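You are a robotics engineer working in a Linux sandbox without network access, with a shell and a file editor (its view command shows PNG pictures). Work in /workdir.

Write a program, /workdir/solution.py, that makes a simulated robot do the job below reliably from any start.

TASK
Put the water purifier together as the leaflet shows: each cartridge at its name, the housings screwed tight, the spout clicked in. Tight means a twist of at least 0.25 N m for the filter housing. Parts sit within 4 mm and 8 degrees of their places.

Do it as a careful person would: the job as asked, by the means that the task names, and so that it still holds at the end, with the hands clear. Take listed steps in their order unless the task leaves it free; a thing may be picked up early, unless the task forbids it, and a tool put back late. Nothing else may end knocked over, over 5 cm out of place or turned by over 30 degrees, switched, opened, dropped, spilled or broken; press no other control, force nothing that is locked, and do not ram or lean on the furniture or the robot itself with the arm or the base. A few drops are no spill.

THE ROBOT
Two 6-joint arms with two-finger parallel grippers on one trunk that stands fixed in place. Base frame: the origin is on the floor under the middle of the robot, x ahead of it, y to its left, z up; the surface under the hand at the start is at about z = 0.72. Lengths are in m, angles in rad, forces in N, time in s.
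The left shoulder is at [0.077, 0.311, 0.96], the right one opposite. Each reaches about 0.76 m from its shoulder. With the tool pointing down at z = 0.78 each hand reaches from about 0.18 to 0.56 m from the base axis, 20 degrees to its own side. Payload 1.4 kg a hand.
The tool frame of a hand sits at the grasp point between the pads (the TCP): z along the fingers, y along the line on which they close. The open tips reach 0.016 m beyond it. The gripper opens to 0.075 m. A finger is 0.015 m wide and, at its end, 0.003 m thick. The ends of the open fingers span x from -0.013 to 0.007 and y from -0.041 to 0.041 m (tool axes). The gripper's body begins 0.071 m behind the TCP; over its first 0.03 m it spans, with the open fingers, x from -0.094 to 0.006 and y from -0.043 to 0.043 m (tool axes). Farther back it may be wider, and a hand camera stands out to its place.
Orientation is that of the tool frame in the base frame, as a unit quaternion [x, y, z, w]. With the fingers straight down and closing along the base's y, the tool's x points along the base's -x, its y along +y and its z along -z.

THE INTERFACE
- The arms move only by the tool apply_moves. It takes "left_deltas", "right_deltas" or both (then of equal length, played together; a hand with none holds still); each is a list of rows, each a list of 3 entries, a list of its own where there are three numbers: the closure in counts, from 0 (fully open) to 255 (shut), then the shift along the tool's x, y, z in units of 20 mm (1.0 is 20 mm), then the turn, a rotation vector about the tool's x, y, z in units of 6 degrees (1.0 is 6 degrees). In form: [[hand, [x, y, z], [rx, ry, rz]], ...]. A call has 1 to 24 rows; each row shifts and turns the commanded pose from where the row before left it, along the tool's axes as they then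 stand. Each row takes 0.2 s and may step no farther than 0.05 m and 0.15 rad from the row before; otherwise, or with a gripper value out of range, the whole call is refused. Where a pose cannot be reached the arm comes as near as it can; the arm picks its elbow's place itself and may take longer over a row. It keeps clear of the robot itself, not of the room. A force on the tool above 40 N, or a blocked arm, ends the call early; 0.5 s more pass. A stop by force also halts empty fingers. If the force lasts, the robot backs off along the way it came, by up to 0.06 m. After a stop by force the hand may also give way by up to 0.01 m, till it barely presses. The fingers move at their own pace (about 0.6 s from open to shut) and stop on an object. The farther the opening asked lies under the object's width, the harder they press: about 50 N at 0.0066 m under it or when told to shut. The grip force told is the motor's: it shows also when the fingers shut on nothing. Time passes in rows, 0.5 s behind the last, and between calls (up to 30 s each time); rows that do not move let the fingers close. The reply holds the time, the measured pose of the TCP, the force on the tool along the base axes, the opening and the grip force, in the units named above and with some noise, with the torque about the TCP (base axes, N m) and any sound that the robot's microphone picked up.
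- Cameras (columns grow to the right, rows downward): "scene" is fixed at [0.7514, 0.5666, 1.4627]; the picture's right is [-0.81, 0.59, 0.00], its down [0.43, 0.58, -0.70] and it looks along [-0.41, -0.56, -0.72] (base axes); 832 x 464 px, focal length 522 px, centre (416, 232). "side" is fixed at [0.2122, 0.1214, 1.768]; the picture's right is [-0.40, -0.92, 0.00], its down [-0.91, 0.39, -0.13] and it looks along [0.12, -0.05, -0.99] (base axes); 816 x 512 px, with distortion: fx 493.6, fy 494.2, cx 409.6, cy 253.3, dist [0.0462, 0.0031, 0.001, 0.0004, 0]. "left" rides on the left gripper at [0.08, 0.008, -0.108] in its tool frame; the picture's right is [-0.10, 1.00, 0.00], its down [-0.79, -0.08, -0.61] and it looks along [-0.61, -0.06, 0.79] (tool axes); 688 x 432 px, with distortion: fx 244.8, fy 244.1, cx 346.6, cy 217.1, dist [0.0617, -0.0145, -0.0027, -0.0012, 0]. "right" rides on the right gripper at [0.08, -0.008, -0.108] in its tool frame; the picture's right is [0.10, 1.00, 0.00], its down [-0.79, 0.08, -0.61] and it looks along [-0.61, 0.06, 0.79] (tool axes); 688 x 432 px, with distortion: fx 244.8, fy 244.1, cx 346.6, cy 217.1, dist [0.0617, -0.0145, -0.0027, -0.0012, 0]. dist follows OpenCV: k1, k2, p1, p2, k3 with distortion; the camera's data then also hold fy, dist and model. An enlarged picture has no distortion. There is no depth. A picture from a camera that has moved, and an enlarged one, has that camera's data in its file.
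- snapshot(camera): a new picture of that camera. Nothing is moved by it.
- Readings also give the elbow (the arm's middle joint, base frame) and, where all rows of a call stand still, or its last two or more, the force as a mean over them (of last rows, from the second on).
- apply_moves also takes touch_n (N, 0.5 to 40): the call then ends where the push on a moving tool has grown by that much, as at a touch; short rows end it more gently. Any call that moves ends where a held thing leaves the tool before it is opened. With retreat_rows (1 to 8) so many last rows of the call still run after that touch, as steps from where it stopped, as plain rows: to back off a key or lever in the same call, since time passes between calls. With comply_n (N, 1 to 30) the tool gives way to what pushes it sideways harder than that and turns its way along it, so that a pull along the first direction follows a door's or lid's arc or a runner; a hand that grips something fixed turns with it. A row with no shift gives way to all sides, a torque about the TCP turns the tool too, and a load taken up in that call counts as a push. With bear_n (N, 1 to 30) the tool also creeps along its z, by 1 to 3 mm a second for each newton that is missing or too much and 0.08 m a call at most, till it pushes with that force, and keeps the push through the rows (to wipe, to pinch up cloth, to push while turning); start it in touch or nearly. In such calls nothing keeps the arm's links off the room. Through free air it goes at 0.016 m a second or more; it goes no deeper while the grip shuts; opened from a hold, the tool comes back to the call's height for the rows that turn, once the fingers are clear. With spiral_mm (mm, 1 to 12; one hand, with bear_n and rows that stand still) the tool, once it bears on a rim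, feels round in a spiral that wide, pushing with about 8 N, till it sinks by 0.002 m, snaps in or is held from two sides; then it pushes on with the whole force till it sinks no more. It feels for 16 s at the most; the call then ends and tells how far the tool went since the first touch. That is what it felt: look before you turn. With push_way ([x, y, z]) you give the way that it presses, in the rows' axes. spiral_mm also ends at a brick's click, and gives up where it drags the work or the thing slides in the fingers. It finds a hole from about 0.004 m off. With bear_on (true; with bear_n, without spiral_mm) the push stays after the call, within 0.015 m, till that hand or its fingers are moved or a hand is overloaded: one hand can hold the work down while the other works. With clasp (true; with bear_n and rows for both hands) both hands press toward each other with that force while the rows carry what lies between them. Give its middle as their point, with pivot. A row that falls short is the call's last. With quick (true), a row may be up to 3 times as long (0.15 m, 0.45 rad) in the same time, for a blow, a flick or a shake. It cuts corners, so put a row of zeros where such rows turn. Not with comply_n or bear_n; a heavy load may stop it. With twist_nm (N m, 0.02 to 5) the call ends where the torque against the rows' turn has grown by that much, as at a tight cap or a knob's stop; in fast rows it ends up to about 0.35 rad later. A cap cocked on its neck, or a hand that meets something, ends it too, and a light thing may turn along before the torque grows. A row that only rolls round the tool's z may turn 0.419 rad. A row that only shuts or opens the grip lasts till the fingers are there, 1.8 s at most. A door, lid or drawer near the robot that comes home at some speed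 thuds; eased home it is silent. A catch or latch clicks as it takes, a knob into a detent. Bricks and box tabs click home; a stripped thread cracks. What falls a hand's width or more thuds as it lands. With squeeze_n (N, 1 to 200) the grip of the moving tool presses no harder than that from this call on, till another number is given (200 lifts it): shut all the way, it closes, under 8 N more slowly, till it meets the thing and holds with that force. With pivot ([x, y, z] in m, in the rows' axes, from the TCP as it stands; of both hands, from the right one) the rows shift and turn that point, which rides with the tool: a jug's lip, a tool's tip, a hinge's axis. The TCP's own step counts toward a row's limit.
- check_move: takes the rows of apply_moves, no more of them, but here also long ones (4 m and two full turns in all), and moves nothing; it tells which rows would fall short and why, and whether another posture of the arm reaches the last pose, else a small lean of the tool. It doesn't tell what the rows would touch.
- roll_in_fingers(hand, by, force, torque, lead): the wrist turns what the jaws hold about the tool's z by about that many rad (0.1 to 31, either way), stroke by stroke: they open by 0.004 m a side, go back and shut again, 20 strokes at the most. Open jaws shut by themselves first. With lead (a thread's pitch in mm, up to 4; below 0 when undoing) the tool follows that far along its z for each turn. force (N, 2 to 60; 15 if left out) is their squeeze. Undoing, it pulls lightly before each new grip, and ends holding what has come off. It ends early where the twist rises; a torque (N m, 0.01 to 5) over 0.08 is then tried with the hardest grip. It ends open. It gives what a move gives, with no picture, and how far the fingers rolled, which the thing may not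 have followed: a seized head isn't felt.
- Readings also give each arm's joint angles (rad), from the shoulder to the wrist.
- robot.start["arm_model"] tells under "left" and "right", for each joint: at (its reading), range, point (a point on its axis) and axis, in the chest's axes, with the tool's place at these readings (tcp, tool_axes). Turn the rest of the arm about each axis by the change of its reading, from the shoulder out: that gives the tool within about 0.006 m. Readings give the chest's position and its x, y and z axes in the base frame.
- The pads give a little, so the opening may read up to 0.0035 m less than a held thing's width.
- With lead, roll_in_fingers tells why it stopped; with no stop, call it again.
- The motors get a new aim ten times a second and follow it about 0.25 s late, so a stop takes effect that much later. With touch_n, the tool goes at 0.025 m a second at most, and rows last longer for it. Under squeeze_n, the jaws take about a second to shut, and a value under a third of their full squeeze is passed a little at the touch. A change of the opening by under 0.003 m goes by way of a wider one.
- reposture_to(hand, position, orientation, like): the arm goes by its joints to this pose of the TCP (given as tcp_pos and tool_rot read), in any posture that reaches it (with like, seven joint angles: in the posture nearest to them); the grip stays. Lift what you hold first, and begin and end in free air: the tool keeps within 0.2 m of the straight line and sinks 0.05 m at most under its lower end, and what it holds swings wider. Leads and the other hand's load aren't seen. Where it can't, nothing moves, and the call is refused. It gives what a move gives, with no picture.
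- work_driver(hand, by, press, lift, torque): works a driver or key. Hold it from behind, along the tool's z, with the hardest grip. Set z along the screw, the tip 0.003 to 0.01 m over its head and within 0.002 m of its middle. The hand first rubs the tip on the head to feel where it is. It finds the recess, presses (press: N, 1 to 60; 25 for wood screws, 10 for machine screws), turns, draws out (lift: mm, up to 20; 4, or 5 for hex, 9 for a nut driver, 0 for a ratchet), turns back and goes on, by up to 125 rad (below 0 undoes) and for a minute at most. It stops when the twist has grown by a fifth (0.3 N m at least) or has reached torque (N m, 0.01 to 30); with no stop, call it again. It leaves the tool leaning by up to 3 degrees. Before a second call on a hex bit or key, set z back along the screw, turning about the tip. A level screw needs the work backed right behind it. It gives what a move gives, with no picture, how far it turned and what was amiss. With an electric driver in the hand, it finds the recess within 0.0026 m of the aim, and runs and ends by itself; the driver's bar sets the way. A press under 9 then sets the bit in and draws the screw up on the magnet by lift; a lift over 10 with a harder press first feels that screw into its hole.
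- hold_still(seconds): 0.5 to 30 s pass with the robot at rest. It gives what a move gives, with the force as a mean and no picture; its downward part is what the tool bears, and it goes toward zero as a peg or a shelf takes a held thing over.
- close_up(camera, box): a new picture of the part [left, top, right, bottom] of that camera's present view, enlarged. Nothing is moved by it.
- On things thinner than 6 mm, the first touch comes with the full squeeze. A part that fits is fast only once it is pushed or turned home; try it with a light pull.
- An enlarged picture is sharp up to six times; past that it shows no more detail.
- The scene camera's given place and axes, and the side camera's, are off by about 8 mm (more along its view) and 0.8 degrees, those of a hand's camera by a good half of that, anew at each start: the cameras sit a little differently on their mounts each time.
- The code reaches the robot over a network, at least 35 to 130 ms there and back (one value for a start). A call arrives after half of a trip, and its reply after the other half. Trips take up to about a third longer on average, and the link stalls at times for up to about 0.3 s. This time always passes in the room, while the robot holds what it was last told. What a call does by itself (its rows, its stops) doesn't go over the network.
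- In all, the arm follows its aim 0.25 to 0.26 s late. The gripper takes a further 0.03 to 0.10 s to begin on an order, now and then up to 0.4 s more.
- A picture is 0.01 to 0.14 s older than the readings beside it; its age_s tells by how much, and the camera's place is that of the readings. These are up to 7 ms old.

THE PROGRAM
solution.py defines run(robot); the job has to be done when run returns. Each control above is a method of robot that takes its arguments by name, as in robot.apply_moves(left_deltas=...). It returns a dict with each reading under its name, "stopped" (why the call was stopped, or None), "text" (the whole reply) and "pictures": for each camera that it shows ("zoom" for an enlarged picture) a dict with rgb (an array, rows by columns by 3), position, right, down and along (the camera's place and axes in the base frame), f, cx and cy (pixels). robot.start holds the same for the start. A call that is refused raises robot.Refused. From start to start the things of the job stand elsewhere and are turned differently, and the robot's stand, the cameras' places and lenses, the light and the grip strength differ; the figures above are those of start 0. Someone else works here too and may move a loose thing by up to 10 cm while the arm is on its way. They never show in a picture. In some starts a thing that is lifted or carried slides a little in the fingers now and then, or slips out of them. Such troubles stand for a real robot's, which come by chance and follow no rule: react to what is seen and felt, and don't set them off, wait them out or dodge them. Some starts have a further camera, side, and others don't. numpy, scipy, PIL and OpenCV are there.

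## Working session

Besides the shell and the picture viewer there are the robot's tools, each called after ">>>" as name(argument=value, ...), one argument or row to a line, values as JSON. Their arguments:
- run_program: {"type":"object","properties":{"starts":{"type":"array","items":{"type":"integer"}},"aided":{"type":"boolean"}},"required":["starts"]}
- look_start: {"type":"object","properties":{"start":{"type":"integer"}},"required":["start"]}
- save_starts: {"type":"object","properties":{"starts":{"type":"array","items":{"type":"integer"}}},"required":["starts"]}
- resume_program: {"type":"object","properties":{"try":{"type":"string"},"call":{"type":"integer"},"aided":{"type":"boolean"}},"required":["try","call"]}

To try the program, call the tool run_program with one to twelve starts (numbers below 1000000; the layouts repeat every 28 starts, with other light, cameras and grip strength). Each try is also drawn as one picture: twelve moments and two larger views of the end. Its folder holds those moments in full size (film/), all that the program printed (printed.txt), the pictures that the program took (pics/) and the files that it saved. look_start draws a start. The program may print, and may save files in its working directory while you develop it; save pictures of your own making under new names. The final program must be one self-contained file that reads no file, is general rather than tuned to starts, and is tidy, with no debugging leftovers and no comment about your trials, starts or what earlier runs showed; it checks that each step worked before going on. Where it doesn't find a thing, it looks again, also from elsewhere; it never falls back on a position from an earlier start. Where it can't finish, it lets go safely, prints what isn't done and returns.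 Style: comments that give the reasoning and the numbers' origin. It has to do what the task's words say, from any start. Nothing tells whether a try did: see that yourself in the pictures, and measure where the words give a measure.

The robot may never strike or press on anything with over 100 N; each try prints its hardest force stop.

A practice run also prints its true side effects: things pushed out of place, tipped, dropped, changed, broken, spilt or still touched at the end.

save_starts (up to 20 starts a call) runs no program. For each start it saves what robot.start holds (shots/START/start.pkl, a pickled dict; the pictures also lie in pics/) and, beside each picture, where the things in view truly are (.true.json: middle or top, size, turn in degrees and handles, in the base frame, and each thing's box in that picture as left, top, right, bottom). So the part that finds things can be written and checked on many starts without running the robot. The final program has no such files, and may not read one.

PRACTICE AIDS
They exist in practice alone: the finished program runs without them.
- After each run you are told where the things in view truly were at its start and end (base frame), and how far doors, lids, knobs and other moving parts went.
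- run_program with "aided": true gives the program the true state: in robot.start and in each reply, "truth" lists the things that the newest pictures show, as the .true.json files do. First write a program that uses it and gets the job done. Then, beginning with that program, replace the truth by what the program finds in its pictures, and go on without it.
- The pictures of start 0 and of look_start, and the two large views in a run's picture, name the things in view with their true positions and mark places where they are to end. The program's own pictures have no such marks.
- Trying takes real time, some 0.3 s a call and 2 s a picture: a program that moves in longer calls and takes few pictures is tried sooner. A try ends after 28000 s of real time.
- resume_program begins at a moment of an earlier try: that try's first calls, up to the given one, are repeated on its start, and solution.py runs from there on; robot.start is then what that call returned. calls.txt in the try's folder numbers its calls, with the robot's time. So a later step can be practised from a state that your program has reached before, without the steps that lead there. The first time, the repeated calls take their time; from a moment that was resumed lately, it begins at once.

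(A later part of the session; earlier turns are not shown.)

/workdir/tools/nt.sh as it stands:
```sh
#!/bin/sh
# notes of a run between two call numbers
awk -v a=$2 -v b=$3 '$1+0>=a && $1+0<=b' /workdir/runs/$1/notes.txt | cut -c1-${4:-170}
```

```bash
cd /workdir; cat src/70_parts.py src/80_eyes.py src/90_job.py
```

```text
# ---------------------------------------------------------------- the parts and how they are held

# Heights of the fitted parts' feet over the table, from fits to pictures. A housing comes to rest
# on the start of its thread and goes down 7 mm in three turns.
RING_SEAT, CARTRIDGE_SEAT, PLUG_SEAT, SPOUT_SEAT = 0.03, 0.031, 0.1195, 0.032
THREAD_START, HOUSING_SEAT = 0.042, 0.035
TIP_CORNERS = np.array([[0.006, 0, -0.003], [0.006, 0, 0.0155], [-0.0023, 0, 0.0156], [-0.0122, 0, 0.0069]])
SPINS = pose(about_z(np.radians(np.arange(0, 360, 10))))


class Grip:
    """Holds are poses of the tool in the part's frame: a height on its axis that lies at the point
    pad between the fingers, and a lean about the line on which they close.

    A lean of 10 to 25 degrees lets the camera see the foot of the part best. Leaning the other
    way, or so far that the place under the foot leaves the picture, a hold cannot fit the part.
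    """

    def __init__(self, width, squeeze, stand_off, places, leans, spins=(0,), by_tips=False):
        self.squeeze, self.stand_off, self.pad = squeeze, stand_off, places[0][1]
        holds, leaning, costs = [], [], []
        for (height, pad, cost), lean, spin in itertools.product(places, np.radians(leans), np.radians(spins)):
            rot = hand_axes(spin, lean)
            lowest = ((TIP_CORNERS - pad) @ rot[2]).min() if by_tips else 0
            hold = pose(rot, Z * (height - lowest) - rot @ pad)
            # The gripper's body begins 0.071 m behind the TCP.
            if by_tips or carry(inverse(hold), circle(width / 2, 0, 1)[0])[:, 2].min() > -0.062:
                holds.append(hold)
                leaning.append(lean)
                costs.append(cost)
        self.holds, self.leans, self.costs = np.array(holds), np.array(leaning), np.array(costs)
        self.widths = np.full(len(holds), width)
        # The camera sits at x = 0.08, z = -0.108 in the tool frame and sees slopes x / z of up to 0.04.
        under = carry(inverse(self.holds), circle(max(width / 2, 0.02), -0.02, 1)[0])
        slopes = ((under[..., 0] - 0.08) / (under[..., 2] + 0.108)).max(1)
        costs = 2 * np.maximum(0.15 - self.leans, 0) + 2.5 * np.maximum(self.leans - 0.42, 0) + 8 * np.maximum(slopes + 0.03, 0)
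        self.fitting_costs = np.where((self.leans >= 0) & (self.leans < 1.1) & (slopes < 0.04), costs, np.inf)

    def extend(self, other):
        """Add the holds of another grip, which only serve to turn the part over."""
        other.fitting_costs[:] = np.inf
        for name in ("holds", "leans", "costs", "widths", "fitting_costs"):
            setattr(self, name, np.concatenate([getattr(self, name), getattr(other, name)]))


LEANS = [-135, -120, -105, -90, -75, -60, -45, -30, -15, 0, 10, 20, 30, 40, 50, 60, 75, 90, 105, 120, 135]
# Points between the pads, in the middle of their width, from deep in the hand to near the tips.
DEEP, MIDDLE, SHALLOW, TIP = np.array([[-0.004, 0, -0.001], [-0.003, 0, 0.004], [0, 0, 0.009], [0.001, 0, 0.012]])
RING_GRIP = Grip(0.055, 45, 0.03, [(-0.001, TIP, 0), (0.0015, TIP, 0.5)], [0, 10, 20, 30, 40], by_tips=True)
PLUG_GRIP = Grip(0.015, 20, 0.035, [(0.0185, SHALLOW, 0)], LEANS[3:-1], by_tips=True)
# A plug whose knob is on the table can be taken only across its flange.
PLUG_GRIP.extend(Grip(0.028, 20, 0.035, [(0.0126, SHALLOW, 0.2)], np.outer([-1, 1], range(70, 180, 10)).ravel()))
CARTRIDGE_GRIP = Grip(0.0346, 25, 0.055, [(0.07, MIDDLE, 0), (0.05, MIDDLE, 0.1), (0.05, SHALLOW, 0.4)], LEANS[1:-1])
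HOUSING_GRIP = Grip(0.0512, 45, 0.065, [(0.108, DEEP, 0), (0.075, DEEP, 0.15), (0.066, SHALLOW, 0.4)], LEANS)
SPOUT_GRIP = Grip(0.008, 50, 0.075, [(0.152, DEEP, 0)], [0, 10, 20, 25, 30, 34], [-90, 90])
# Its socket is so small that it just shows at the last two leans, which reach 25 and 45 mm farther.
SPOUT_GRIP.fitting_costs[-4:] = 2.5, 2.5, 6, 6
# From the arch's side, the spout's own tail hides its foot unless the hand leans by 20 degrees or better more.
SPOUT_GRIP.fitting_costs += np.select([SPOUT_GRIP.holds[:, 1, 0] > 0, SPOUT_GRIP.leans > 0.4, SPOUT_GRIP.leans > 0.3], [0, 0.2, 0.8], np.inf)


class Part:
    """A part lies about (mark), has been fitted (seat, a pose on the base), or is in a hand (holder,
    hold): it came from origin, the pads took it in the pose grasp, and it was last seen at in_hand.

    tilts are those of its axis (degrees) at which it can rest, floors the heights it may rest on.
    """

    def __init__(self, name, shape, grip=None, colour=None, tilts=(0,), floors=(TABLE + 0.004,)):
        self.name, self.shape, self.grip, self.colour, self.tilts, self.floors = name, shape, grip, colour, tilts, floors
        self.mark = self.holder = self.in_hand = self.grasp = self.origin = self.seat = None
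        self.hold, self.turns, self.trim, self.tight = 0, 0.0, 0.0, False

    @property
    def width(self):
        return self.grip.widths[self.hold]

    def carried_balls(self):
        """In the tool frame. A housing is heavy and smooth, so it gets room to slide down in the fingers."""
        balls = self.shape.balls()
        return moved_balls(self.in_hand, np.vstack([balls, balls[0] - [0, 0, 0.03, 0]]) if self.shape is HOUSING else balls)

    def stances(self, yaws):
        """Its poses at rest around the origin, with this many headings of a tilted axis."""
        return [self.shape.stance(math.radians(tilt), yaw, floor) for tilt in self.tilts for floor in self.floors
                for yaw in np.arange(yaws if tilt % 180 else 1) * 2 * math.pi / yaws]

    def rivals(self, at):
        """The poses that colour alone cannot tell from this one."""
        middle = carry(at, self.shape.middle)
        if isinstance(self.shape, Spout):
            return list(about_axis(at[:3, 3], at, np.radians(np.arange(0, 360, 15))))
        if self.shape is PLUG:
            return [shifted(stance, middle * [1, 1, 0]) for stance in self.stances(12)]
        if self.shape is RING and middle[2] > TABLE + 0.024:
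            # On a neck it may be wedged (by up to 8 degrees) or hang from the rim (16).
            return [upright(*middle[:2], TABLE + BASE.top)] + [
                shifted(RING.stance(tilt, yaw, TABLE + BASE.top), middle * [1, 1, 0])
                for tilt in np.radians([8, 16]) for yaw in np.arange(8) * math.pi / 4]
        if abs(at[2, 2]) > 0.5:
            return [at]
        turns = np.add.outer([0, math.pi] if self.shape is HOUSING else [0], [-0.13, 0, 0.13]).ravel()
        return list(about_axis(middle, at, turns))


def ease(q, gap):
    """Cost of a posture from its room to the joint limits and to other things (m), a bent wrist, and
    an arm that is stretched out or across the chest, where it is hard to move by a millimetre."""
    room = leeway(q)
    costs = (0.03 / np.maximum(room - 0.04, 1e-3) + 0.004 / (np.abs(gap) + 0.002)
             + 0.25 * (q[..., 4] - math.pi / 2) ** 2 + 0.03 * q[..., 5] ** 2
             + 10 * np.maximum(1.1 - q[..., 2], 0) ** 3 + 3 * np.maximum(q[..., 0] - 0.9, 0) ** 2)
    return np.where((room > 0.07) & (gap > 0), costs, np.inf)
# ---------------------------------------------------------------- seeing

class Eyes:
    """Keeps track of where the base and the parts are."""

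    def __init__(self, link):
        self.link, self.chart = link, Map()
        self.arms = [Arm(link, name) for name in SIDE]
        self.lenses = {arm: View(arm, link.readings["pictures"][arm.name]) for arm in self.arms}
        self.base = Part("base", BASE)
        self.rings = [Part("seal ring", RING, RING_GRIP, "red", floors=TABLE + np.array([0.002, 0.016, BASE.top]))
                      for _ in range(3)]
        self.cartridges = [Part(name + " cartridge", CARTRIDGES[name], CARTRIDGE_GRIP, colour, (0, 90))
                           for name, colour in (("sediment", "white"), ("carbon", "black"), ("mineral", "green"))]
        self.plugs = [Part("end plug", PLUG, PLUG_GRIP, "yellow", (0, 53, 117, 180)) for _ in range(3)]
        self.housings = [Part("housing", HOUSING, HOUSING_GRIP, "blue", (0, 90.7)) for _ in range(3)]
        self.spout = Part("spout", STORED_SPOUT, SPOUT_GRIP, "chrome")
        self.parts = self.rings + self.cartridges + self.plugs + self.housings + [self.spout]
        self.fixtures, self.vacated, self.bare, self.tours = [], [], None, 0
        self.tried, self.shunned = [], []

    def tool(self, arm):
        return self.chart.tool(arm.side, arm.q)

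    def where(self, part):
        if part.holder:
            return self.tool(part.holder) @ part.in_hand
        if part.mark:
            return part.mark.pose
        return None if part.seat is None else self.base.mark.pose @ part.seat

    def known(self, *but):
        """The things whose place is known, with their poses."""
        placed = [(part, self.where(part)) for part in [self.base] + self.parts if part not in but]
        return [(part, at) for part, at in placed if at is not None]

    def picture(self, arm, points=None):
        """An enlarged picture that takes in these points of the room, or all but the lens's rim."""
        lens = self.lenses[arm]
        size, middle = lens.size * 0.884, lens.size * [0.5, 0.442]
        if points is not None:
            pixels = lens.pixels(carry(inverse(self.tool(arm) @ self.chart.on_hand(lens)), points))
            low, high = np.clip(pixels.min(0) - 12, 0, lens.size), np.clip(pixels.max(0) + 12, 0, lens.size)
            size = lens.size * np.clip(((high - low) / lens.size).max(), 0.22, 0.884)
            middle = np.clip((low + high) / 2, size / 2, lens.size - size / 2)
        box = [int(edge) for edge in (*(middle - size / 2), *(middle + size / 2))]
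        view = View(arm, self.link.call("close_up", camera=arm.name, box=box)["pictures"]["zoom"])
        view.hide_hand(inverse(self.chart.on_hand(view)), 0.0015 if self.chart.fingers else 0.007)
        return view

    def screens(self, view, part, at):
        """What may hide a part that has this pose in the view's camera frame."""
        back, middle = inverse(self.chart.camera(view)), carry(at, part.shape.middle)
        found = []
        for where, solids, bore in (screen for other, there in self.known(part) for screen in other.shape.screens(back @ there)):
            (radius, bottom, _), top = solids[0], solids[-1][2]
            centre = carry(where, Z * (bottom + top) / 2)
            wide = math.hypot(radius, (top - bottom) / 2) / length(centre) + (part.shape.reach + 0.02) / length(middle)
            if length(unit(centre) - unit(middle)) < 1.2 * wide:
                found.append((where, solids, bore))
        return found

    def sight(self, view, part, at, spread, slip=0.008, merit=lambda fit: fit.support):
        """Fit a part near the pose where it is expected in the camera frame, or return None."""
        shape, screens = part.shape, self.screens(view, part, at)
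        pixel = shape.distance(inverse(at)[:3, 3]) / view.f

        def starts():
            yield view.vote(shape, at, 0.003, screens)
            slid = view.slide(shape, at, slip, screens)[0]
            # From coarse to fine, beginning at 4 mm, for when the part is also turned.
            rough = view.fit(shape, slid, spread, screens, np.geomspace(np.clip(0.004 / pixel, 4, 24), 4, 4))
            if rough:
                yield view.vote(shape, rough.pose, 0.002, screens)
            if not rough or best is None or best.support > 0.5:
                yield view.vote(shape, best.pose if best and best.support > 0.65 else slid, 0.006, screens)

        best = None
        for start in starts():
            fit = view.fit(shape, start, spread, screens)
            if fit and fit.count >= (20 if shape is BASE else 10) and (best is None or merit(fit) > merit(best)):
                best = fit
                if merit(fit) > shape.plain:
                    break
        return best if best and best.support > shape.plain - 0.2 else None

    def sight_arch(self, view, part, rough):
        """A fit clings to the reflections along the chrome arch, so all headings within 14 degrees are tried."""
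        screens = self.screens(view, part, rough.pose)
        fits = [view.fit(part.shape, at, spread_of(0.02, 0.002), screens)
                for at in rough.pose @ pose(about_z(np.radians(np.arange(-14, 15, 2))))]
        best = max(filter(None, fits + [rough]), key=lambda fit: fit.support + view.slide(part.shape, fit.pose, 0.0003, screens)[1])
        note("arch", math.degrees(heading((inverse(rough.pose) @ best.pose)[:3, 0])), rough.support, best.support)
        return best

    def sight_mark(self, view, part, mark):
        at, spread = self.chart.expect(view, mark.pose, mark.spread + spread_of(0.03, 0.003))
        sighting = self.sight(view, part, at, spread, min(0.02, 2 * math.sqrt(spread[3, 3] + spread[4, 4])))
        if sighting and part is self.spout:
            sighting = self.sight_arch(view, part, sighting)
        note("observe", part.name, sighting and (round(sighting.support, 2), sighting.count), view=view,
             shape=part.shape, at=sighting.pose if sighting else at, screens=self.screens(view, part, at))
        return sighting

    def observe(self, view, part):
        """Add what the view shows of a thing that lies about; if it has moved, start it afresh."""
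        mark = part.mark
        sighting = self.sight_mark(view, part, mark)
        if sighting is None:
            return False
        at, spread = self.chart.expect(view, mark.pose, mark.spread)
        surprise = sighting.weighed(at, spread)[0]
        note("  surprise", round(surprise, 1), "shift", (sighting.pose[:3, 3] - at[:3, 3]) * 1e3)
        if surprise > 6:
            part.mark = resting(part.shape, mark.pose, 0.01)
        self.chart.add(view, part.mark, sighting)
        return True

    def observe_held(self, view, part, widely):
        """One picture hardly tells a part's tilt from its distance, so the fit is weighed against the
        pose in which the pads took it, unless it has clearly slid or pivoted between them."""
        on_hand, pad = self.chart.on_hand(view), part.grip.pad
        into = both(on_hand[:3, :3].T) @ lever_effect(part.grasp[:3, 3] - pad)
        firm = into @ spread_of([0.012, 0.03, 0.02], [0.0018, 0.0015, 0.0018]) @ into.T
        loose = into @ spread_of([0.012, 0.15, 0.02], [0.005, 0.0015, 0.005]) @ into.T
        grasp, best = inverse(on_hand) @ part.grasp, None

        # Chrome has false edges all over, so the spout needs more proof of having moved.
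        doubt, pivot = (0.22, 0.5) if part is self.spout else (0.08 if widely else 0.15, 1)

        def merit(fit):
            return fit.support - min(doubt, 0.006 * fit.weighed(grasp, firm)[0] ** 2)

        moves = [(0, angle) for angle in (0.12, -0.12, 0.25, -0.25)]
        if widely:
            slides = 0.012 - np.arange(0, 0.03 + 0.45 * min(part.shape.height, 0.13), 0.012)
            moves += [(slide, angle) for angle in (0, 0.3, -0.3) for slide in slides if abs(slide) > 0.006]
        slipped = [pose(about_y(pivot * angle), pad) @ shifted(part.grasp, -pad) @ pose(at=Z * slide) for slide, angle in moves]
        for guess in [part.in_hand] + slipped:
            fit = self.sight(view, part, inverse(on_hand) @ guess, 2 * firm, merit=merit)
            if fit and (best is None or merit(fit) > merit(best)):
                best, near = fit, inverse(on_hand) @ guess
            if best and merit(best) > part.shape.plain - (0.08 if widely else 0.15):
                break
        before = part.in_hand
        if best:
            surprise, at = best.weighed(grasp, firm)
            if surprise > (4 if widely else 5.5):
                at = best.weighed(near, loose)[1]
                part.grasp = on_hand @ at
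            part.in_hand = on_hand @ at
        note("held", part.name, best and (round(best.support, 2), best.count, round(surprise, 1),
             difference(part.in_hand, before) * 1e3), view=view,
             shape=part.shape, at=inverse(on_hand) @ part.in_hand, screens=self.screens(view, part, inverse(on_hand) @ part.in_hand))
        return best is not None

    def look(self, arm, points, things, widely=False):
        """Take a picture of the points and bring these things up to date. Returns those seen."""
        view = self.picture(arm, points)
        seen = [part for part in things if part.holder and self.observe_held(view, part, widely)]
        seen += [part for part in things if part.mark and self.observe(view, part)]
        if view.sightings:
            self.chart.solve()
        view.forget()
        return seen


def resting(shape, at, doubt, floor_doubt=0.004):
    """A landmark for a thing that rests near this pose, the doubts (m) being how far off it may be."""
    if shape is BASE:
        return Landmark(upright(at[0, 3], at[1, 3], TABLE, heading(at[:3, 0])),
                        spread_of([0.0005, 0.0005, 0.2], [doubt, doubt, 0.0002]))
    if stands(at):
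        return Landmark(at if shape is STORED_SPOUT else pose(swing(at[:3, 2], Z) @ at[:3, :3], at[:3, 3]),
                        spread_of([0.015, 0.015, 0.2], [doubt, doubt, floor_doubt]))
    return Landmark(at, spread_of(0.1, [doubt, doubt, floor_doubt]))


def stands(at):
    return bool(at[2, 2] > 0.996)


def widened(points, margin):
    return np.vstack([points + way * margin for way in np.vstack([np.eye(3), -np.eye(3)])])


def corners(shape, at, margin=0.0):
    """Points that span a shape."""
    balls = moved_balls(at, shape.balls())
    return widened(balls[:, :3], balls[:, 3:] + margin)


# ---------------------------------------------------------------- the job

class Job(Turner):
    def to_do(self):
        """The leaflet's steps that are left; within each, the neck that is hardest to reach comes first."""
        def reach(neck):
            return min(length(carry(self.base.mark.pose, [*BASE.necks[neck], 0]) - shoulder(side)) for side in SIDE.values())

        necks = sorted(range(3), key=reach, reverse=True) if self.base.mark else range(3)
        steps = [] if self.bare is not None else [("find the parts", self.survey)]
        for height, put in ((RING_SEAT, self.put_ring), (CARTRIDGE_SEAT, self.put_cartridge),
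                            (PLUG_SEAT, self.put_plug), (THREAD_START, self.put_housing)):
            for neck in necks:
                # The labels read sediment, carbon, mineral, towards the socket.
                parts = {RING_SEAT: self.rings, CARTRIDGE_SEAT: self.cartridges[neck:neck + 1],
                         PLUG_SEAT: self.plugs, THREAD_START: self.housings}[height]
                seat = upright(*BASE.necks[neck], height)
                fitted = self.fitted_at(parts, seat)
                if not fitted:
                    steps.append((f"fit the {parts[0].name} at neck {neck + 1}", self.install, parts, seat, put))
                if parts is self.housings and not (fitted and fitted.tight):
                    steps.append((f"tighten the housing at neck {neck + 1}", self.tighten, seat))
        if not self.spout_is_in():
            steps.append(("click the spout in, arch to the front", self.put_spout, upright(*BASE.socket, SPOUT_SEAT)))
        return steps

    def free_hands(self):
        """Set down what the hands still hold, and open them. The spout cannot stand, so it is kept."""
        for arm in self.arms:
            part = self.held_by(arm)
            if part and not self.grips(arm, part):
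                self.unhand(part)
            elif part:
                self.lift(arm, part)
                if part is not self.spout:
                    plan = self.plan([part])
                    self.set_down(arm, part, plan.place, plan.put)
            if not self.held_by(arm) and arm.closure == 255:
                arm.relax()
                arm.set_opening(arm.opening + 0.013)

    def attempt(self, mishaps, step, *arguments):
        """Do a step; after mishaps, first free the hands and take stock if need be. Returns whether it worked."""
        try:
            if mishaps and self.bare is not None:
                self.free_hands()
                if (self.missing() or mishaps > 1) and not self.spout.holder:
                    self.survey()
            step(*arguments)
        except Trouble as trouble:
            print(f"Mishap: {trouble}.")
            note("TROUBLE", str(trouble))
            self.shunned += self.tried
            return False
        self.tried, self.shunned = [], []
        return True

    def put_spout_back(self):
        arm, part = self.spout.holder, self.spout
        if arm:
            self.travel(arm, part.origin @ pose(at=Z * LIFT) @ inverse(part.in_hand))
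            self.push(arm, part, part.origin, 0.001)
            self.let_go(arm, part, part.origin)

    def leave(self):
        for step in (self.free_hands, self.put_spout_back, *(functools.partial(self.park, arm) for arm in self.arms)):
            try:
                step()
            except Trouble as trouble:
                print(f"While clearing away: {trouble}.")

    def work(self):
        tries, mishaps = collections.Counter(), 0
        while self.to_do():
            name, *step = self.to_do()[0]
            tries[name] += 1
            if tries[name] > 6:
                break
            note("=====", name, self.link.readings["time_s"])
            mishaps = 0 if self.attempt(mishaps, *step) else mishaps + 1
        self.leave()
        left = "; ".join(step[0] for step in self.to_do())
        print(f"Not done: {left}." if left else "The purifier is put together.")


def run(robot):
    Job(Link(robot)).work()
```

```bash
cd /workdir; grep -n "SPOUT" src/20_shapes.py; sed -n '/^class Spout/,$p' src/20_shapes.py; cat src/89_turn.py
```

```text
378:SPOUT, STORED_SPOUT, SPOUT_FOOT = Spout(), StoredSpout(), Spout(high=0.11)
class Spout(Lathe):
    """Stem and sleeve on the z axis, and a tube that arches over towards -y. Only its edges
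    between the heights low and high are fitted."""

    tube, arch, shank, tail, plain = 0.004, 0.028, 0.169, 0.012, 0.75

    def __init__(self, low=-1.0, high=1.0):
        super().__init__([(0.005, 0, 0.0155), (0.00875, 0.0155, 0.048)], [0.0005, 0.0015], ANY_STEP)
        self.height, self.middle, self.reach = self.shank + self.arch + self.tube, Z * 0.12, 0.12
        self.low, self.high = low, high

    def blocks(self, at):
        return super().blocks(at) + [
            block(at, 0, 0, 0, self.shank, self.tube),
            block(at @ pose(at=-Y * self.arch), 0, self.arch, self.shank - self.tail, self.height, self.tube)]

    def balls(self):
        points = np.vstack([np.outer(np.arange(0.005, 0.05, 0.012), Z), next(self.centre_line(0.012))])
        return np.column_stack([points, [self.radius] * len(points)])

    def probes(self):
        shank = np.outer(np.arange(0.03, self.shank, 0.012), Z)
        return shank, np.vstack([circle(0.016, z, 1)[0][::2] for z in shank[::2, 2]])

    def centre_line(self, spacing):
        """Points and tangents of the tube."""
        angle = np.arange(0, math.pi, max(spacing, 0.002) / self.arch)
        out = np.stack([0 * angle, np.cos(angle), np.sin(angle)], 1)
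        top, end = Z * self.shank, Z * self.shank - Y * 2 * self.arch
        pieces = [line(Z * (self.solids[-1][2] + 0.004), top, X, spacing)[:2],
                  (top + self.arch * (out - Y), cross(X, out)), line(end, end - Z * self.tail, X, spacing)[:2]]
        return map(np.vstack, zip(*pieces))

    def edges(self, eye, spacing):
        points, tangents = self.centre_line(spacing)
        sight = eye - points
        out = unit(cross(tangents, sight))
        # Where the tube runs along the line of sight it has no clear outline.
        across = np.abs((unit(sight) * tangents).sum(1)) < 0.97
        tube = joined([((points + way * self.tube * out, tangents, way * out), ANY_STEP, across) for way in (-1, 1)])
        # The chamfered collar on top of the sleeve is its plainest feature.
        radius, top = 0.00895, self.solids[-1][2]
        collar = joined([(circle(radius - inset, top - 0.0015 + inset, spacing * 0.6), ANY_STEP, ALL) for inset in (0, 0.0015)])
        columns = [np.vstack(three) for three in zip(super().edges(eye, spacing), collar, tube)]
        points, to_tail = columns[0], Y * 2 * self.arch
        keep = (points[:, 2] > self.low) & (points[:, 2] < self.high)
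        keep &= ~pierces(eye, points, [(self.tube + 0.0005, top + 0.004, self.shank)], 0, 0.96)
        keep &= ~pierces(eye + to_tail, points + to_tail, [(self.tube + 0.001, self.shank - self.tail - 0.003, self.shank + 0.01)], 0, 0.8)
        return [column[keep] for column in columns]


class StoredSpout(Spout):
    """The spout as it comes: its stem in a square block, sagging towards the arch."""

    half_width, deep, sag = 0.02, 0.019, 0.023

    def __init__(self):
        super().__init__(low=0.02)

    def stance(self, tilt, yaw, floor):
        return upright(0, 0, TABLE + 0.013, yaw) @ pose(about_x(self.sag))

    def blocks(self, at):
        return super().blocks(at) + [block(at, self.half_width, self.half_width, -0.005, self.deep)]

    def edges(self, eye, spacing):
        sides = []
        for rot in about_x(-self.sag) @ about_z(np.arange(4) * math.pi / 2):
            ends = [rot @ [self.half_width, way * 0.9 * self.half_width, self.deep] for way in (-1, 1)]
            edge = line(*ends, rot[:, 0], spacing * 0.6)
            sides.append((edge, ANY_STEP, ~pierces(eye, edge[0], self.solids + [(self.tube, 0, self.shank)], 0, 1)))
        return [np.vstack(pair) for pair in zip(super().edges(eye, spacing), joined(sides))]


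class Base:
    """Origin in the middle of the footprint, x towards the spout's socket, the labels at -y."""

    half_length, half_width, corner, bevel, top = 0.1397, 0.0547, 0.0186, 0.0029, 0.03
    necks = [(-0.098, 0.008), (-0.014, 0.008), (0.07, 0.008)]
    neck_radius, neck_bore, neck_chamfer, neck_top, neck_floor = 0.02352, 0.01935, 0.001, 0.044, 0.0311
    peg_radius, peg_top = 0.005, 0.05
    socket, socket_radius, socket_bore, socket_top = (0.1219, 0.032), 0.0095, 0.00607, 0.0499
    squares, square_half = [(-0.04495, -0.03995), (0.03905, -0.03995)], (0.0052, 0.00683)
    middle, reach, plain = Z * top, 0.15, 0.85
    to_wood = unit([0.5, -0.1, -0.85])

    def distance(self, eye):
        return 1.4 * abs(eye[2] - self.top)

    def screens(self, at):
        posts = [(centre, self.neck_radius, self.neck_top) for centre in self.necks]
        posts.append((self.socket, self.socket_radius, self.socket_top))
        return [(at @ upright(*centre, 0), [(radius, self.top, top)], 0) for centre, radius, top in posts]

    def blocks(self, at):
        slab = block(at, self.half_length - self.corner, self.half_width - self.corner, 0, self.top, self.corner)
        return [slab] + [block(where, 0, 0, low, high, radius) for where, [(radius, low, high)], _ in self.screens(at)]

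    def probes(self):
        """Points on its top just inside the border, and just outside."""
        def border(margin):
            long, wide = self.half_length + margin, self.half_width + margin
            return np.array([[x, y, self.top] for way in (-1, 1) for x, y in (
                *((share * long, way * wide) for share in (-0.8, -0.4, 0, 0.4, 0.8)),
                *((way * long, share * wide) for share in (-0.6, 0, 0.6)))])

        return border(-0.008), border(0.01)

    def neck_edges(self, eye, spacing):
        """Edges of a neck at the origin. Its chamfer and inner parts count only in a close view."""
        close = spacing < CLOSE
        lighter = ANY_STEP if close else LIGHTER
        points, tangents, out = circle(self.neck_bore + self.neck_chamfer, self.neck_top, spacing)
        slope = self.neck_chamfer * (out + Z)
        shown = (unit(eye - points) * (Z - out)).sum(1) * self.neck_chamfer / spacing
        wide = shown > 0.6
        parts = [(circle(self.neck_radius, self.neck_top, spacing), -lighter, ALL),
                 ((points - slope * ((shown > 0) & ~wide)[:, None] / 2, tangents, out), lighter, ALL),
                 ((points - slope, tangents, out), ANY_STEP, wide)]
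        if close:
            wall, peg = [(self.neck_radius, 0, self.neck_top)], [(self.peg_radius + 0.0005, 0, self.peg_top)]
            floor = circle(self.neck_bore, self.neck_floor, spacing)
            parts.append((floor, ANY_STEP, ~pierces(eye, floor[0] - 0.0005 * floor[2], wall, 0, 1, self.neck_bore)
                          & ~pierces(eye, floor[0], peg, 0, 1)))
            parts += [(edge, ANY_STEP, ~pierces(eye, edge[0], wall, 0, 1, self.neck_bore))
                      for edge in flanks(eye, self.peg_radius, self.neck_floor + 0.003, self.peg_top - 0.003, spacing)]
            parts += [(edge, ANY_STEP, ALL)
                      for edge in flanks(eye, self.neck_radius, self.top + 0.003, self.neck_top - 0.001, spacing)]
        return parts

    def edges(self, eye, spacing):
        parts = []
        for centre in np.column_stack([self.necks, np.zeros(3)]):
            for (points, *ways), step, keep in self.neck_edges(eye - centre, spacing):
                parts.append(((points + centre, *ways), step, keep))
        for radius in (self.socket_radius, self.socket_bore):
            parts.append((circle(radius, self.socket_top, spacing / 2, self.socket), ANY_STEP, ALL))
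        for (x, y), way in itertools.product(self.squares, (-1, 1)):
            middle, wide, deep = np.array([x, y, self.top]), X * self.square_half[0], Y * self.square_half[1]
            for out, along in ((wide * way, deep * 0.8), (deep * way, wide * 0.8)):
                parts.append((line(middle + out - along, middle + out + along, unit(out), spacing / 2), LIGHTER, ALL))
        # The far sides of the top show against the table; the near ones fade into the wall.
        long, wide = self.half_length - self.corner, self.half_width - self.corner
        points, tangents, out = circle(self.corner, 0, spacing)
        border = [(points + np.sign(out) * [long, wide, 0], tangents, out)]
        for way in (-1, 1):
            border.append(line([-long, way * self.half_width, 0], [long, way * self.half_width, 0], way * Y, spacing))
            border.append(line([way * self.half_length, -wide, 0], [way * self.half_length, wide, 0], way * X, spacing))
        for points, tangents, out in border:
            core = points - out * self.bevel + Z * (self.top - self.bevel)
            sideways, above = ((eye - core) * out).sum(1), eye[2] - self.top
            normals = unit(out * above - Z * sideways[:, None])
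            parts.append(((core + self.bevel * normals, tangents, normals), self.to_wood, sideways < 0))
        return joined(parts)


class Leaflet:
    """An A3 sheet that leans back on a stand; origin in the middle of its lower edge, y to the back."""

    sheet, radius = pose(about_x(-0.468)), 0.2

    def blocks(self, at):
        """The sheet, and the table behind it, where its white would pass for a cartridge."""
        return [block(at @ self.sheet @ pose(at=Y * 0.04), 0.21, 0.04, -0.02, 0.302, 0.004),
                block(at @ pose(at=Y * 0.19), 0.2, 0.15, 0, 0.06, 0.004)]

    def probes(self):
        """The drawings of its two rows of panels; its blank lower strip and the table beside it."""
        drawings = [[x + dx, 0, z] for x in (-0.152, -0.051, 0.051, 0.152) for dx in (-0.025, 0, 0.025)
                    for z in (0.055, 0.08, 0.19)]
        blank = [[x, 0, z] for x in (-0.235, 0.235) for z in (0.03, 0.055, 0.08)] + [
            [x, 0, z] for x in (-0.03, 0.07, 0.13, 0.17) for z in (0.022, 0.115)]
        return carry(self.sheet, drawings), np.vstack([carry(self.sheet, blank), line([-0.2, -0.02, 0], [0.2, -0.02, 0], Z, 0.04)[0]])


class Fingers:
    """Both fingers in the tool frame; y counts outwards from a finger's pad."""

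    outer = np.array([[0.006, 0.002, 0.0145], [0.006, 0.007, -0.0123], [0.0061, 0.0224, -0.0488]])
    inner = np.array([[-0.0023, -0.0002, 0.0156], [-0.0122, -0.0004, 0.0069], [-0.0428, 0.0013, -0.0287]])
    end = np.array([[0.005, 0.0003, 0.0154], [0.005, 0.0013, 0.0154]])
    root = np.array([[0.006, 0.0245, -0.062], [0.006, 0.0245, -0.072], [-0.03, 0.024, -0.08], [-0.08, 0.002, -0.062]])
    middle = np.zeros(3)

    def __init__(self, opening):
        self.opening = opening

    def distance(self, eye):
        return length(eye)

    def placed(self, points, way):
        return (points + Y * self.opening / 2) * [1, way, 1]

    def edges(self, eye, spacing):
        parts = []
        for way in (-1, 1):
            for points, normal in ((self.outer, Y * way), (self.inner, -X - Y * way), (self.end, Z)):
                points = self.placed(points, way)
                for start, end in zip(points, points[1:]):
                    dense = spacing if normal is not Z else 0.0003
                    parts.append((line(start, end, unit(normal), dense), LIGHTER, ALL))
        return joined(parts)

    def outlines(self):
        """Polygons that cover the hand as its camera sees it."""
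        polygon = np.vstack([self.end, self.outer, self.root, self.inner[::-1]])
        body = np.array([[0.006, -0.05, -0.058], [0.006, 0.05, -0.058], [0.006, 0.05, -0.13], [0.006, -0.05, -0.13]])
        return [self.placed(polygon, -1), self.placed(polygon, 1), body]


BASE, LEAFLET = Base(), Leaflet()
RING = Hoop(0.02415, [(0.0277, 0, 0.005)], [0.00075], unit([-1, 1, 0]))
PLUG = Lathe([(0.005, 0, 0.011), (0.014, 0.011, 0.0142), (0.00735, 0.0142, 0.0274)], [0.0007, 0.0003, 0.0013],
             unit([-1, -1, 2]), details=[(0.00605, 0.0274)])
HOUSING = Lathe([(0.0267, 0, 0.016), (0.0256, 0.016, 0.1158), (0.0253, 0.1158, 0.1281), (0.0221, 0.1281, 0.132)],
                [0.0002, 0, 0, 0], unit([1, 0, -1]),
                [(0.0267, 0.016), (0.0253, 0.1158), (0.0253, 0.1281), (0.0221, 0.132)])
# Its clear wall shows faintly.
HOUSING.plain = 0.78
SPOUT, STORED_SPOUT, SPOUT_FOOT = Spout(), StoredSpout(), Spout(high=0.11)


def cartridge(outline, cap=0.01794, body=0.0174, deep=0.0059, bore=0.0064):
    """Its end caps are glossy and mirror the room, so no colour step is expected at their rims."""
    marks = [(cap, 0), (cap, deep), (cap, 0.1 - deep), (cap, 0.1), (bore, 0), (bore, 0.1)]
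    return Lathe([(cap, 0, deep), (body, deep, 0.1 - deep), (cap, 0.1 - deep, 0.1)], [0] * 3, outline, marks)


CARTRIDGES = {"sediment": cartridge(ANY_STEP), "carbon": cartridge(LIGHTER),
              "mineral": cartridge(unit([1, -1, 0]))}




# ---------------------------------------------------------------- turning fitted parts

STEP = math.radians(10)
# Twists (N m) with a margin over the 0.25 that is asked; the reading is good to about 0.05.
ENOUGH, FIRM = 0.31, 0.4


class Orbit:
    """The way of a hand round the axis of a fitted part, by one hold; spin 0 is the part's seat."""

    def __init__(self, job, arm, part, hold):
        self.job, self.arm, self.part, self.hold, self.spin = job, arm, part, hold, None
        self.seat = part.seat

    def tool(self, spin):
        return self.job.base.mark.pose @ self.seat @ pose(about_z(spin)) @ self.hold

    def enter(self, spin):
        """Bring the open hand round the part."""
        job, self.spin = self.job, spin
        way = job.come_near(self.arm, self.part, self.tool(spin), 0.013)
        near = job.tool(self.arm)
        if job.base_moved(self.arm):
            raise Trouble("the base has been moved")
        if length((job.tool(self.arm) - near)[:3, 3]) > 0.025:
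            way = job.come_near(self.arm, self.part, self.tool(spin), 0.013)
        job.close_in(self.arm, self.tool(spin), way)

    def go(self, spin, pace, **options):
        spins = np.linspace(self.spin, spin, 2 + int(abs(spin - self.spin) / STEP))[1:]
        try:
            self.job.glide(self.arm, self.tool(spins), pace, **options)
        finally:
            self.spin = spin + difference(self.job.tool(self.arm), self.tool(spin))[2]

    def close(self, squeeze):
        if not self.job.close_on(self.arm, self.part, squeeze):
            raise Trouble(f"the fingers missed the {self.part.name}")

    def open(self):
        self.arm.relax()
        self.arm.set_opening(self.part.width + 0.013)


class Turner(Fitter):
    """Screws the housings down."""

    def longest_stroke(self, part):
        """The orbit that needs the fewest strokes with the least strain: its highest and lowest spin,
        and the spin at which the hand comes and goes."""
        for self.brush in (0, 0.004):
            holding, coming, _ = self.table(part, self.where(part), SPINS, (0,), 0.013)
            choices = []
            for arm, hold, spin in zip(*np.nonzero(np.isfinite(coming))):
                costs = np.roll(holding[arm, hold], -spin)
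                ahead, behind = (np.append(side < 2, False).argmin() for side in (costs[1:], costs[:0:-1]))
                strain = np.append(costs[:ahead + 1], costs[len(costs) - behind:]).mean() + part.grip.costs[hold]
                choices.append((12 / (ahead + behind + 0.01) + strain + abs(part.grip.leans[hold]) + 0.1 * coming[arm, hold, spin],
                                arm, hold, STEP * (spin + np.array([ahead, -behind, 0]))))
            if choices and min(choices)[0] < 12:
                cost, arm, hold, spins = min(choices)
                note("ORBIT", self.arms[arm].name, math.degrees(part.grip.leans[hold]), part.grip.costs[hold], np.degrees(spins), cost)
                return Orbit(self, self.arms[arm], part, part.grip.holds[hold]), *spins
        raise Trouble("no hand can turn the housing")

    def twist(self, arm):
        return arm.reading("torque")[2]

    def stroke(self, orbit, end):
        """Turn clockwise, bearing down lightly, to the end or until it gets stiff. Returns whether it did.

        With a squeeze of 30 N the pads slip at about 0.55 N m, well before the thread can strip.
        """
        part, spin, stiff = orbit.part, orbit.spin, False
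        # A housing that is due to be tight gets short strokes, so that the base is never spun round.
        end = max(end, spin - max((3.15 - part.turns) * 2 * math.pi, 0.4))
        orbit.close(30)
        while spin > end + 0.03 and not stiff:
            # The thread has three turns; near their end the twist is felt after each short step.
            step = min(np.clip((2.9 - part.turns) * 2 * math.pi, 0.2, 1.35), spin - end)
            spin, part.turns = spin - step, part.turns + step / (2 * math.pi)
            orbit.go(spin, 0.02, force=-(3 if part.turns < 2.9 else 5) * Z, rest=1)
            note("turn", math.degrees(orbit.spin), np.array(orbit.arm.reading("torque")), np.array(orbit.arm.reading("wrist_force")), orbit.arm.opening)
            # A free housing reads up to 0.16 N m.
            stiff = self.twist(orbit.arm) > 0.28
        orbit.open()
        return stiff

    def test_twist(self, orbit):
        """The twist that the housing stands, tried up to FIRM. The joints' friction shows in the
        torque, so the same turn is first made with open fingers. Bearing down keeps the base still."""
        orbit.go(orbit.spin - 0.08, 0.006)
        idle, start, most = self.twist(orbit.arm), orbit.spin, 0
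        orbit.close(45)
        for angle in (0.04, 0.06, 0.08, 0.1, 0.12, 0.14):
            if most < FIRM:
                orbit.go(start - angle, 0.006, force=-6 * Z)
                most = max(most, self.twist(orbit.arm) - idle)
                note("TIGHT?", angle, math.degrees(orbit.spin - start), idle, np.array(orbit.arm.reading("torque")), np.array(orbit.arm.reading("wrist_force")))
        orbit.open()
        return most

    def tighten(self, seat):
        """Tight is a housing that stands the twist FIRM once or ENOUGH twice, or takes the base along."""
        part = self.fitted_at(self.housings, seat)
        orbit, start, end, door = self.longest_stroke(part)
        orbit.enter(door)
        stiff, proofs, most, before = False, 0, part.turns + 4.2, self.base.mark.pose
        while proofs < 2 and part.turns < most:
            orbit.go(start, 0.02)
            self.look(orbit.arm, None, [self.base])
            if part.turns < 2.5:
                before = self.base.mark.pose
            if stiff or part.turns > 3.14:
                twist = self.test_twist(orbit)
                proofs += (twist > ENOUGH) + (twist > FIRM) + 2 * (difference(before, self.base.mark.pose)[2] > 0.2)
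            if proofs < 2:
                stiff = self.stroke(orbit, end)
                note("STROKE", part.turns * 360, stiff)
        orbit.go(door, 0.02)
        self.back_off(orbit.arm, part)
        if proofs < 2:
            raise Trouble("the housing does not get tight")
        part.seat = at_height(part.seat, HOUSING_SEAT)
        self.find_at(part, part.seat, orbit.arm)
        # Where it does not show, the count of its turns has to tell.
        part.tight = length(self.offset(part, self.base.mark.pose @ part.seat)) < 0.0045 if part.mark else part.turns > 2.7
        part.mark = None
        if not part.tight:
            raise Trouble("the housing is stiff but not down on its seal")
```

```bash
cd /workdir; sh tools/nt.sh 035_start19 790 860 170 | head -90; echo ------; sh tools/nt.sh 035_start24 915 990 170 | head -90
```

```text
790 TIGHT? 0.04 -1.194 0.09 [0.44 0.44 0.48] [ 7.8 -5.7  5.8]
791 TIGHT? 0.06 -2.304 0.09 [0.57 0.5  0.57] [ 7.2 -6.   5.9]
796 observe base (0.94 133)
796   surprise 2.9 shift [-0.444  0.462 -0.577]
796 observe housing (0.85 292)
796 examine housing ((0.8535 1 0 -130)) 1 [0.502 0.014 0.821] [0. 0. 1.]
796 SITS housing [ 0.   0.1 -1.7] [-0.193  0.897] -4.356
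796 wall 1882 robot 1809
796 ===== click the spout in, arch to the front 1327
796 PLAN spout 8.762 right 25 False [ 0.487 -0.041  0.752] 20 1 0
796 travel left 1 1 1 [0.3 0.4 1. ]
797 travel right 1 2 1 [ 0.379 -0.329  0.948]
802 arch 1.812e-14 0.7649 0.7649
802 observe spout (0.76 244)
802 examine spout ((0.7644 1 1 85)) 1 [ 0.417 -0.333  0.851] [-0.014 -0.016  1.   ]
802 arch -0.7237 0.8176 0.8654
802 observe spout (0.87 270)
802 examine spout ((0.8649 1 1 -95)) 1 [ 0.416 -0.332  0.851] [-0.02  -0.007  1.   ]
802 arch -0.7493 0.8142 0.8654
802 observe spout (0.87 270)
802   surprise 4 shift [ 0.5  2.3 -0.7]
805 settle [-0.5 -1.2  0.7] -> [-0.3  0.5  1.5] [ 0.427 -0.35  -0.095] 1
806 gripped spout 0.0078 50.3
810 BLOCK stayed 0.9192 came 0.1822 [ 0.2 -0.4 -4.1]
810 travel right 1 1 1 [ 0.484 -0.04   0.942]
813 observe base (0.98 63)
813   surprise 2.9 shift [-0.3  1.6  0.8]
814 held spout (0.78 122 13.4 [  16.9 -327.3    5.7  -33.7   -0.3   29.7])
814 TROUBLE a place is out of reach
814 wall 1903 robot 1826
814 ===== click the spout in, arch to the front 1354
815 PLAN spout 9.549 right 25 False [ 0.487 -0.041  0.752] 30 1 0
815 travel right 1 1 1 [ 0.484 -0.041  0.942]
818 observe base (0.95 86)
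818   surprise 2.8 shift [-1.9  1.9  1.5]
819 held spout (0.67 138 0.8 [ 1.1 -0.8 -1.5  0.1 -0.6 -0.5])
819 TROUBLE a place is out of reach
819 wall 1911 robot 1833
819 ===== click the spout in, arch to the front 1361
820 PLAN spout 10.3 right 25 False [ 0.487 -0.041  0.752] 20 1 0
820 travel right 1 1 1 [ 0.484 -0.04   0.942]
823 observe base (0.96 74)
823   surprise 2.5 shift [-0.3  1.2 -0.1]
824 held spout (0.66 136 1.2 [ 0.4 -1.6  0.1 -0.   0.1 -0.5])
824 TROUBLE a place is out of reach
824 wall 1920 robot 1839
824 ===== click the spout in, arch to the front 1367
825 PLAN spout 11.2 right 25 False [ 0.487 -0.041  0.752] 30 1 0
825 travel right 1 1 1 [ 0.484 -0.041  0.942]
828 observe base (0.93 85)
828   surprise 2.6 shift [-1.6  1.3  1.2]
829 held spout (0.65 140 1 [ 1.5 -2.6 -0.4 -0.1 -0.1  1. ])
829 TROUBLE a place is out of reach
829 wall 1928 robot 1845
829 ===== click the spout in, arch to the front 1373
830 PLAN spout 11.95 right 25 False [ 0.487 -0.041  0.752] 20 1 0
830 travel right 1 1 1 [ 0.484 -0.04   0.942]
833 observe base (0.95 73)
833   surprise 2.5 shift [ 0.2  1.  -0.3]
834 held spout (0.62 138 1.2 [-0.565 -0.919  0.578 -0.078  0.322 -0.559])
834 TROUBLE a place is out of reach
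834 wall 1936 robot 1851
834 ===== click the spout in, arch to the front 1380
835 PLAN spout 12.84 right 25 False [ 0.487 -0.041  0.752] 30 1 0
835 travel right 1 1 1 [ 0.484 -0.041  0.942]
838 observe base (0.95 86)
838   surprise 2.1 shift [-1.4  1.5  1.1]
839 held spout (0.64 142 1.5 [-0.4 -1.1  0.1 -0.3 -0.  -0.6])
839 TROUBLE a place is out of reach
839 wall 1945 robot 1858
840 travel right 1 1 2 [ 0.423 -0.334  0.94 ]
841 STOPPED apply_moves stopped in row 10 (right hand): the held thing left the tool; the commanded pose is now the measured one
843 travel right 1 1 1 [ 0.3 -0.4  1. ]
844 wall 1952 robot 1864
------
918 arch -13.77 0.5734 0.6124
918 observe spout (0.61 188)
918 examine spout ((0.6121 1 1 110)) 1 [ 0.412 -0.48   0.852] [-0.022 -0.012  1.   ]
918 arch 1.91e-14 0.8644 0.8644
918 observe spout (0.86 274)
918 examine spout ((0.8639 1 1 -100)) 1 [ 0.412 -0.479  0.852] [-0.025  0.001  1.   ]
918 arch 2.017e-14 0.8608 0.8608
918 observe spout (0.86 272)
918   surprise 2.8 shift [ 1.7 -0.2 -0.7]
924 settle [ 1.4 -1.3  2.3] -> [-0.3 -1.5  0.9] [ 0.15  -0.226 -0.193] 4
925 gripped spout 0.0082 53.2
929 BLOCK stayed 0.8644 came 0.3511 [ 0.4 -0.6 -3.8]
929 travel right 1 1 1 [ 0.521 -0.196  0.942]
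932 observe base (0.89 32)
932   surprise 4.1 shift [-0.402 -0.095  0.506]
933 held spout (0.73 110 20.6 [  8.4  16.  -12.5  25.3  -0.7  47.6])
934 settle [ 0.8 -0.9  1.8] -> [ 0.8 -0.9  1.8] [ 0.023 -0.017 -0.23 ] 0
939 settle [-4.8  0.5 -4.9] -> [ 0.9 -1.7  0.9] [-0.246 -0.303 -0.089] 4
940 held spout None
940 observe base (0.93 41)
940   surprise 2.1 shift [-1.5 -1.1  1.8]
940 ALIGN spout [ 0.04  -0.088] 3.856 [-0.27   0.081] 1
942 PUSH spout 0.012 [ -4.5  -1.1 -14.3] [5.8 1.5 1.8]
943 PUSH spout 0.0189 [ -3.9  -1.  -21.6] [6.3 0.9 1.7]
944 CLICK 4 False [1.5 0.5 0.7]
945 CLICK 8 False [0.4 0.9 0.9]
946 CLICK 12 False [ 0.8  1.8 16.9]
947 TROUBLE the spout does not click in
947 wall 2133 robot 2043
947 ===== click the spout in, arch to the front 1630
948 PLAN spout 1.826 right 25 True [ 0.525 -0.196  0.753] 0 1 0
948 travel right 1 1 1 [ 0.521 -0.196  0.942]
951 observe base None
951 travel right 3 3 1 [ 0.3 -0.4  1. ]
952 travel left 1 1 1 [0.3 0.  1. ]
954 observe base (0.95 82)
954   surprise 3.4 shift [-2.4 -1.3  0.4]
954 travel left 1 1 1 [0.3 0.4 1. ]
955 travel right 1 1 3 [ 0.521 -0.196  0.942]
958 held spout (0.56 124 4.3 [-0.8 -8.7  0.3 -4.8 -3.1 -6.3])
960 settle [-4.2 -0.1 -3.4] -> [ 0.5  1.8 -1.6] [-0.072 -0.054 -0.049] 1
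968 settle [-3.4  0.3 -3.2] -> [0.1 1.5 1.5] [ 0.057 -0.195 -0.042] 7
969 held spout None
969 observe base (0.88 60)
969   surprise 3.7 shift [-1.3 -1.5  3.4]
969 ALIGN spout [-0.4  1.2] 4.396 [-0.192 -0.025] 1
971 settle [0.5 1.4 1.4] -> [0.6 0.5 1.4] [-0.159 -0.227 -0.05 ] 2
972 held spout None
972 observe base (0.9 61)
972   surprise 4 shift [-1.1 -1.6  3.2]
972 ALIGN spout [0.295 0.226] 4.466 [-0.245  0.17 ] 1
974 PUSH spout 0.012 [ -2.5  -0.3 -13.6] [6.2 2.  0.7]
975 PUSH spout 0.0189 [  1.3  -0.  -16.8] [4.9 1.2 2.2]
976 CLICK 4 False [3.1 0.5 1.4]
977 CLICK 8 False [1.  0.5 1.7]
978 CLICK 12 False [ 0.4 -0.1  1.5]
979 TROUBLE the spout does not click in
979 wall 2174 robot 2081
979 ===== click the spout in, arch to the front 1679
980 PLAN spout 2.826 right 25 True [ 0.525 -0.196  0.753] 0 1 0
980 travel right 1 1 1 [ 0.521 -0.196  0.942]
983 observe base None
983 travel right 3 3 1 [ 0.3 -0.4  1. ]
984 travel left 1 1 1 [0.3 0.  1. ]
986 observe base (0.96 86)
986   surprise 3.5 shift [-2.3 -1.2  0.1]
986 travel left 1 1 1 [0.3 0.4 1. ]
987 travel right 1 1 2 [ 0.521 -0.196  0.942]
990 held spout (0.61 135 2.8 [-0.9 51.7  7.7  8.7 -1.8 -3.5])
```

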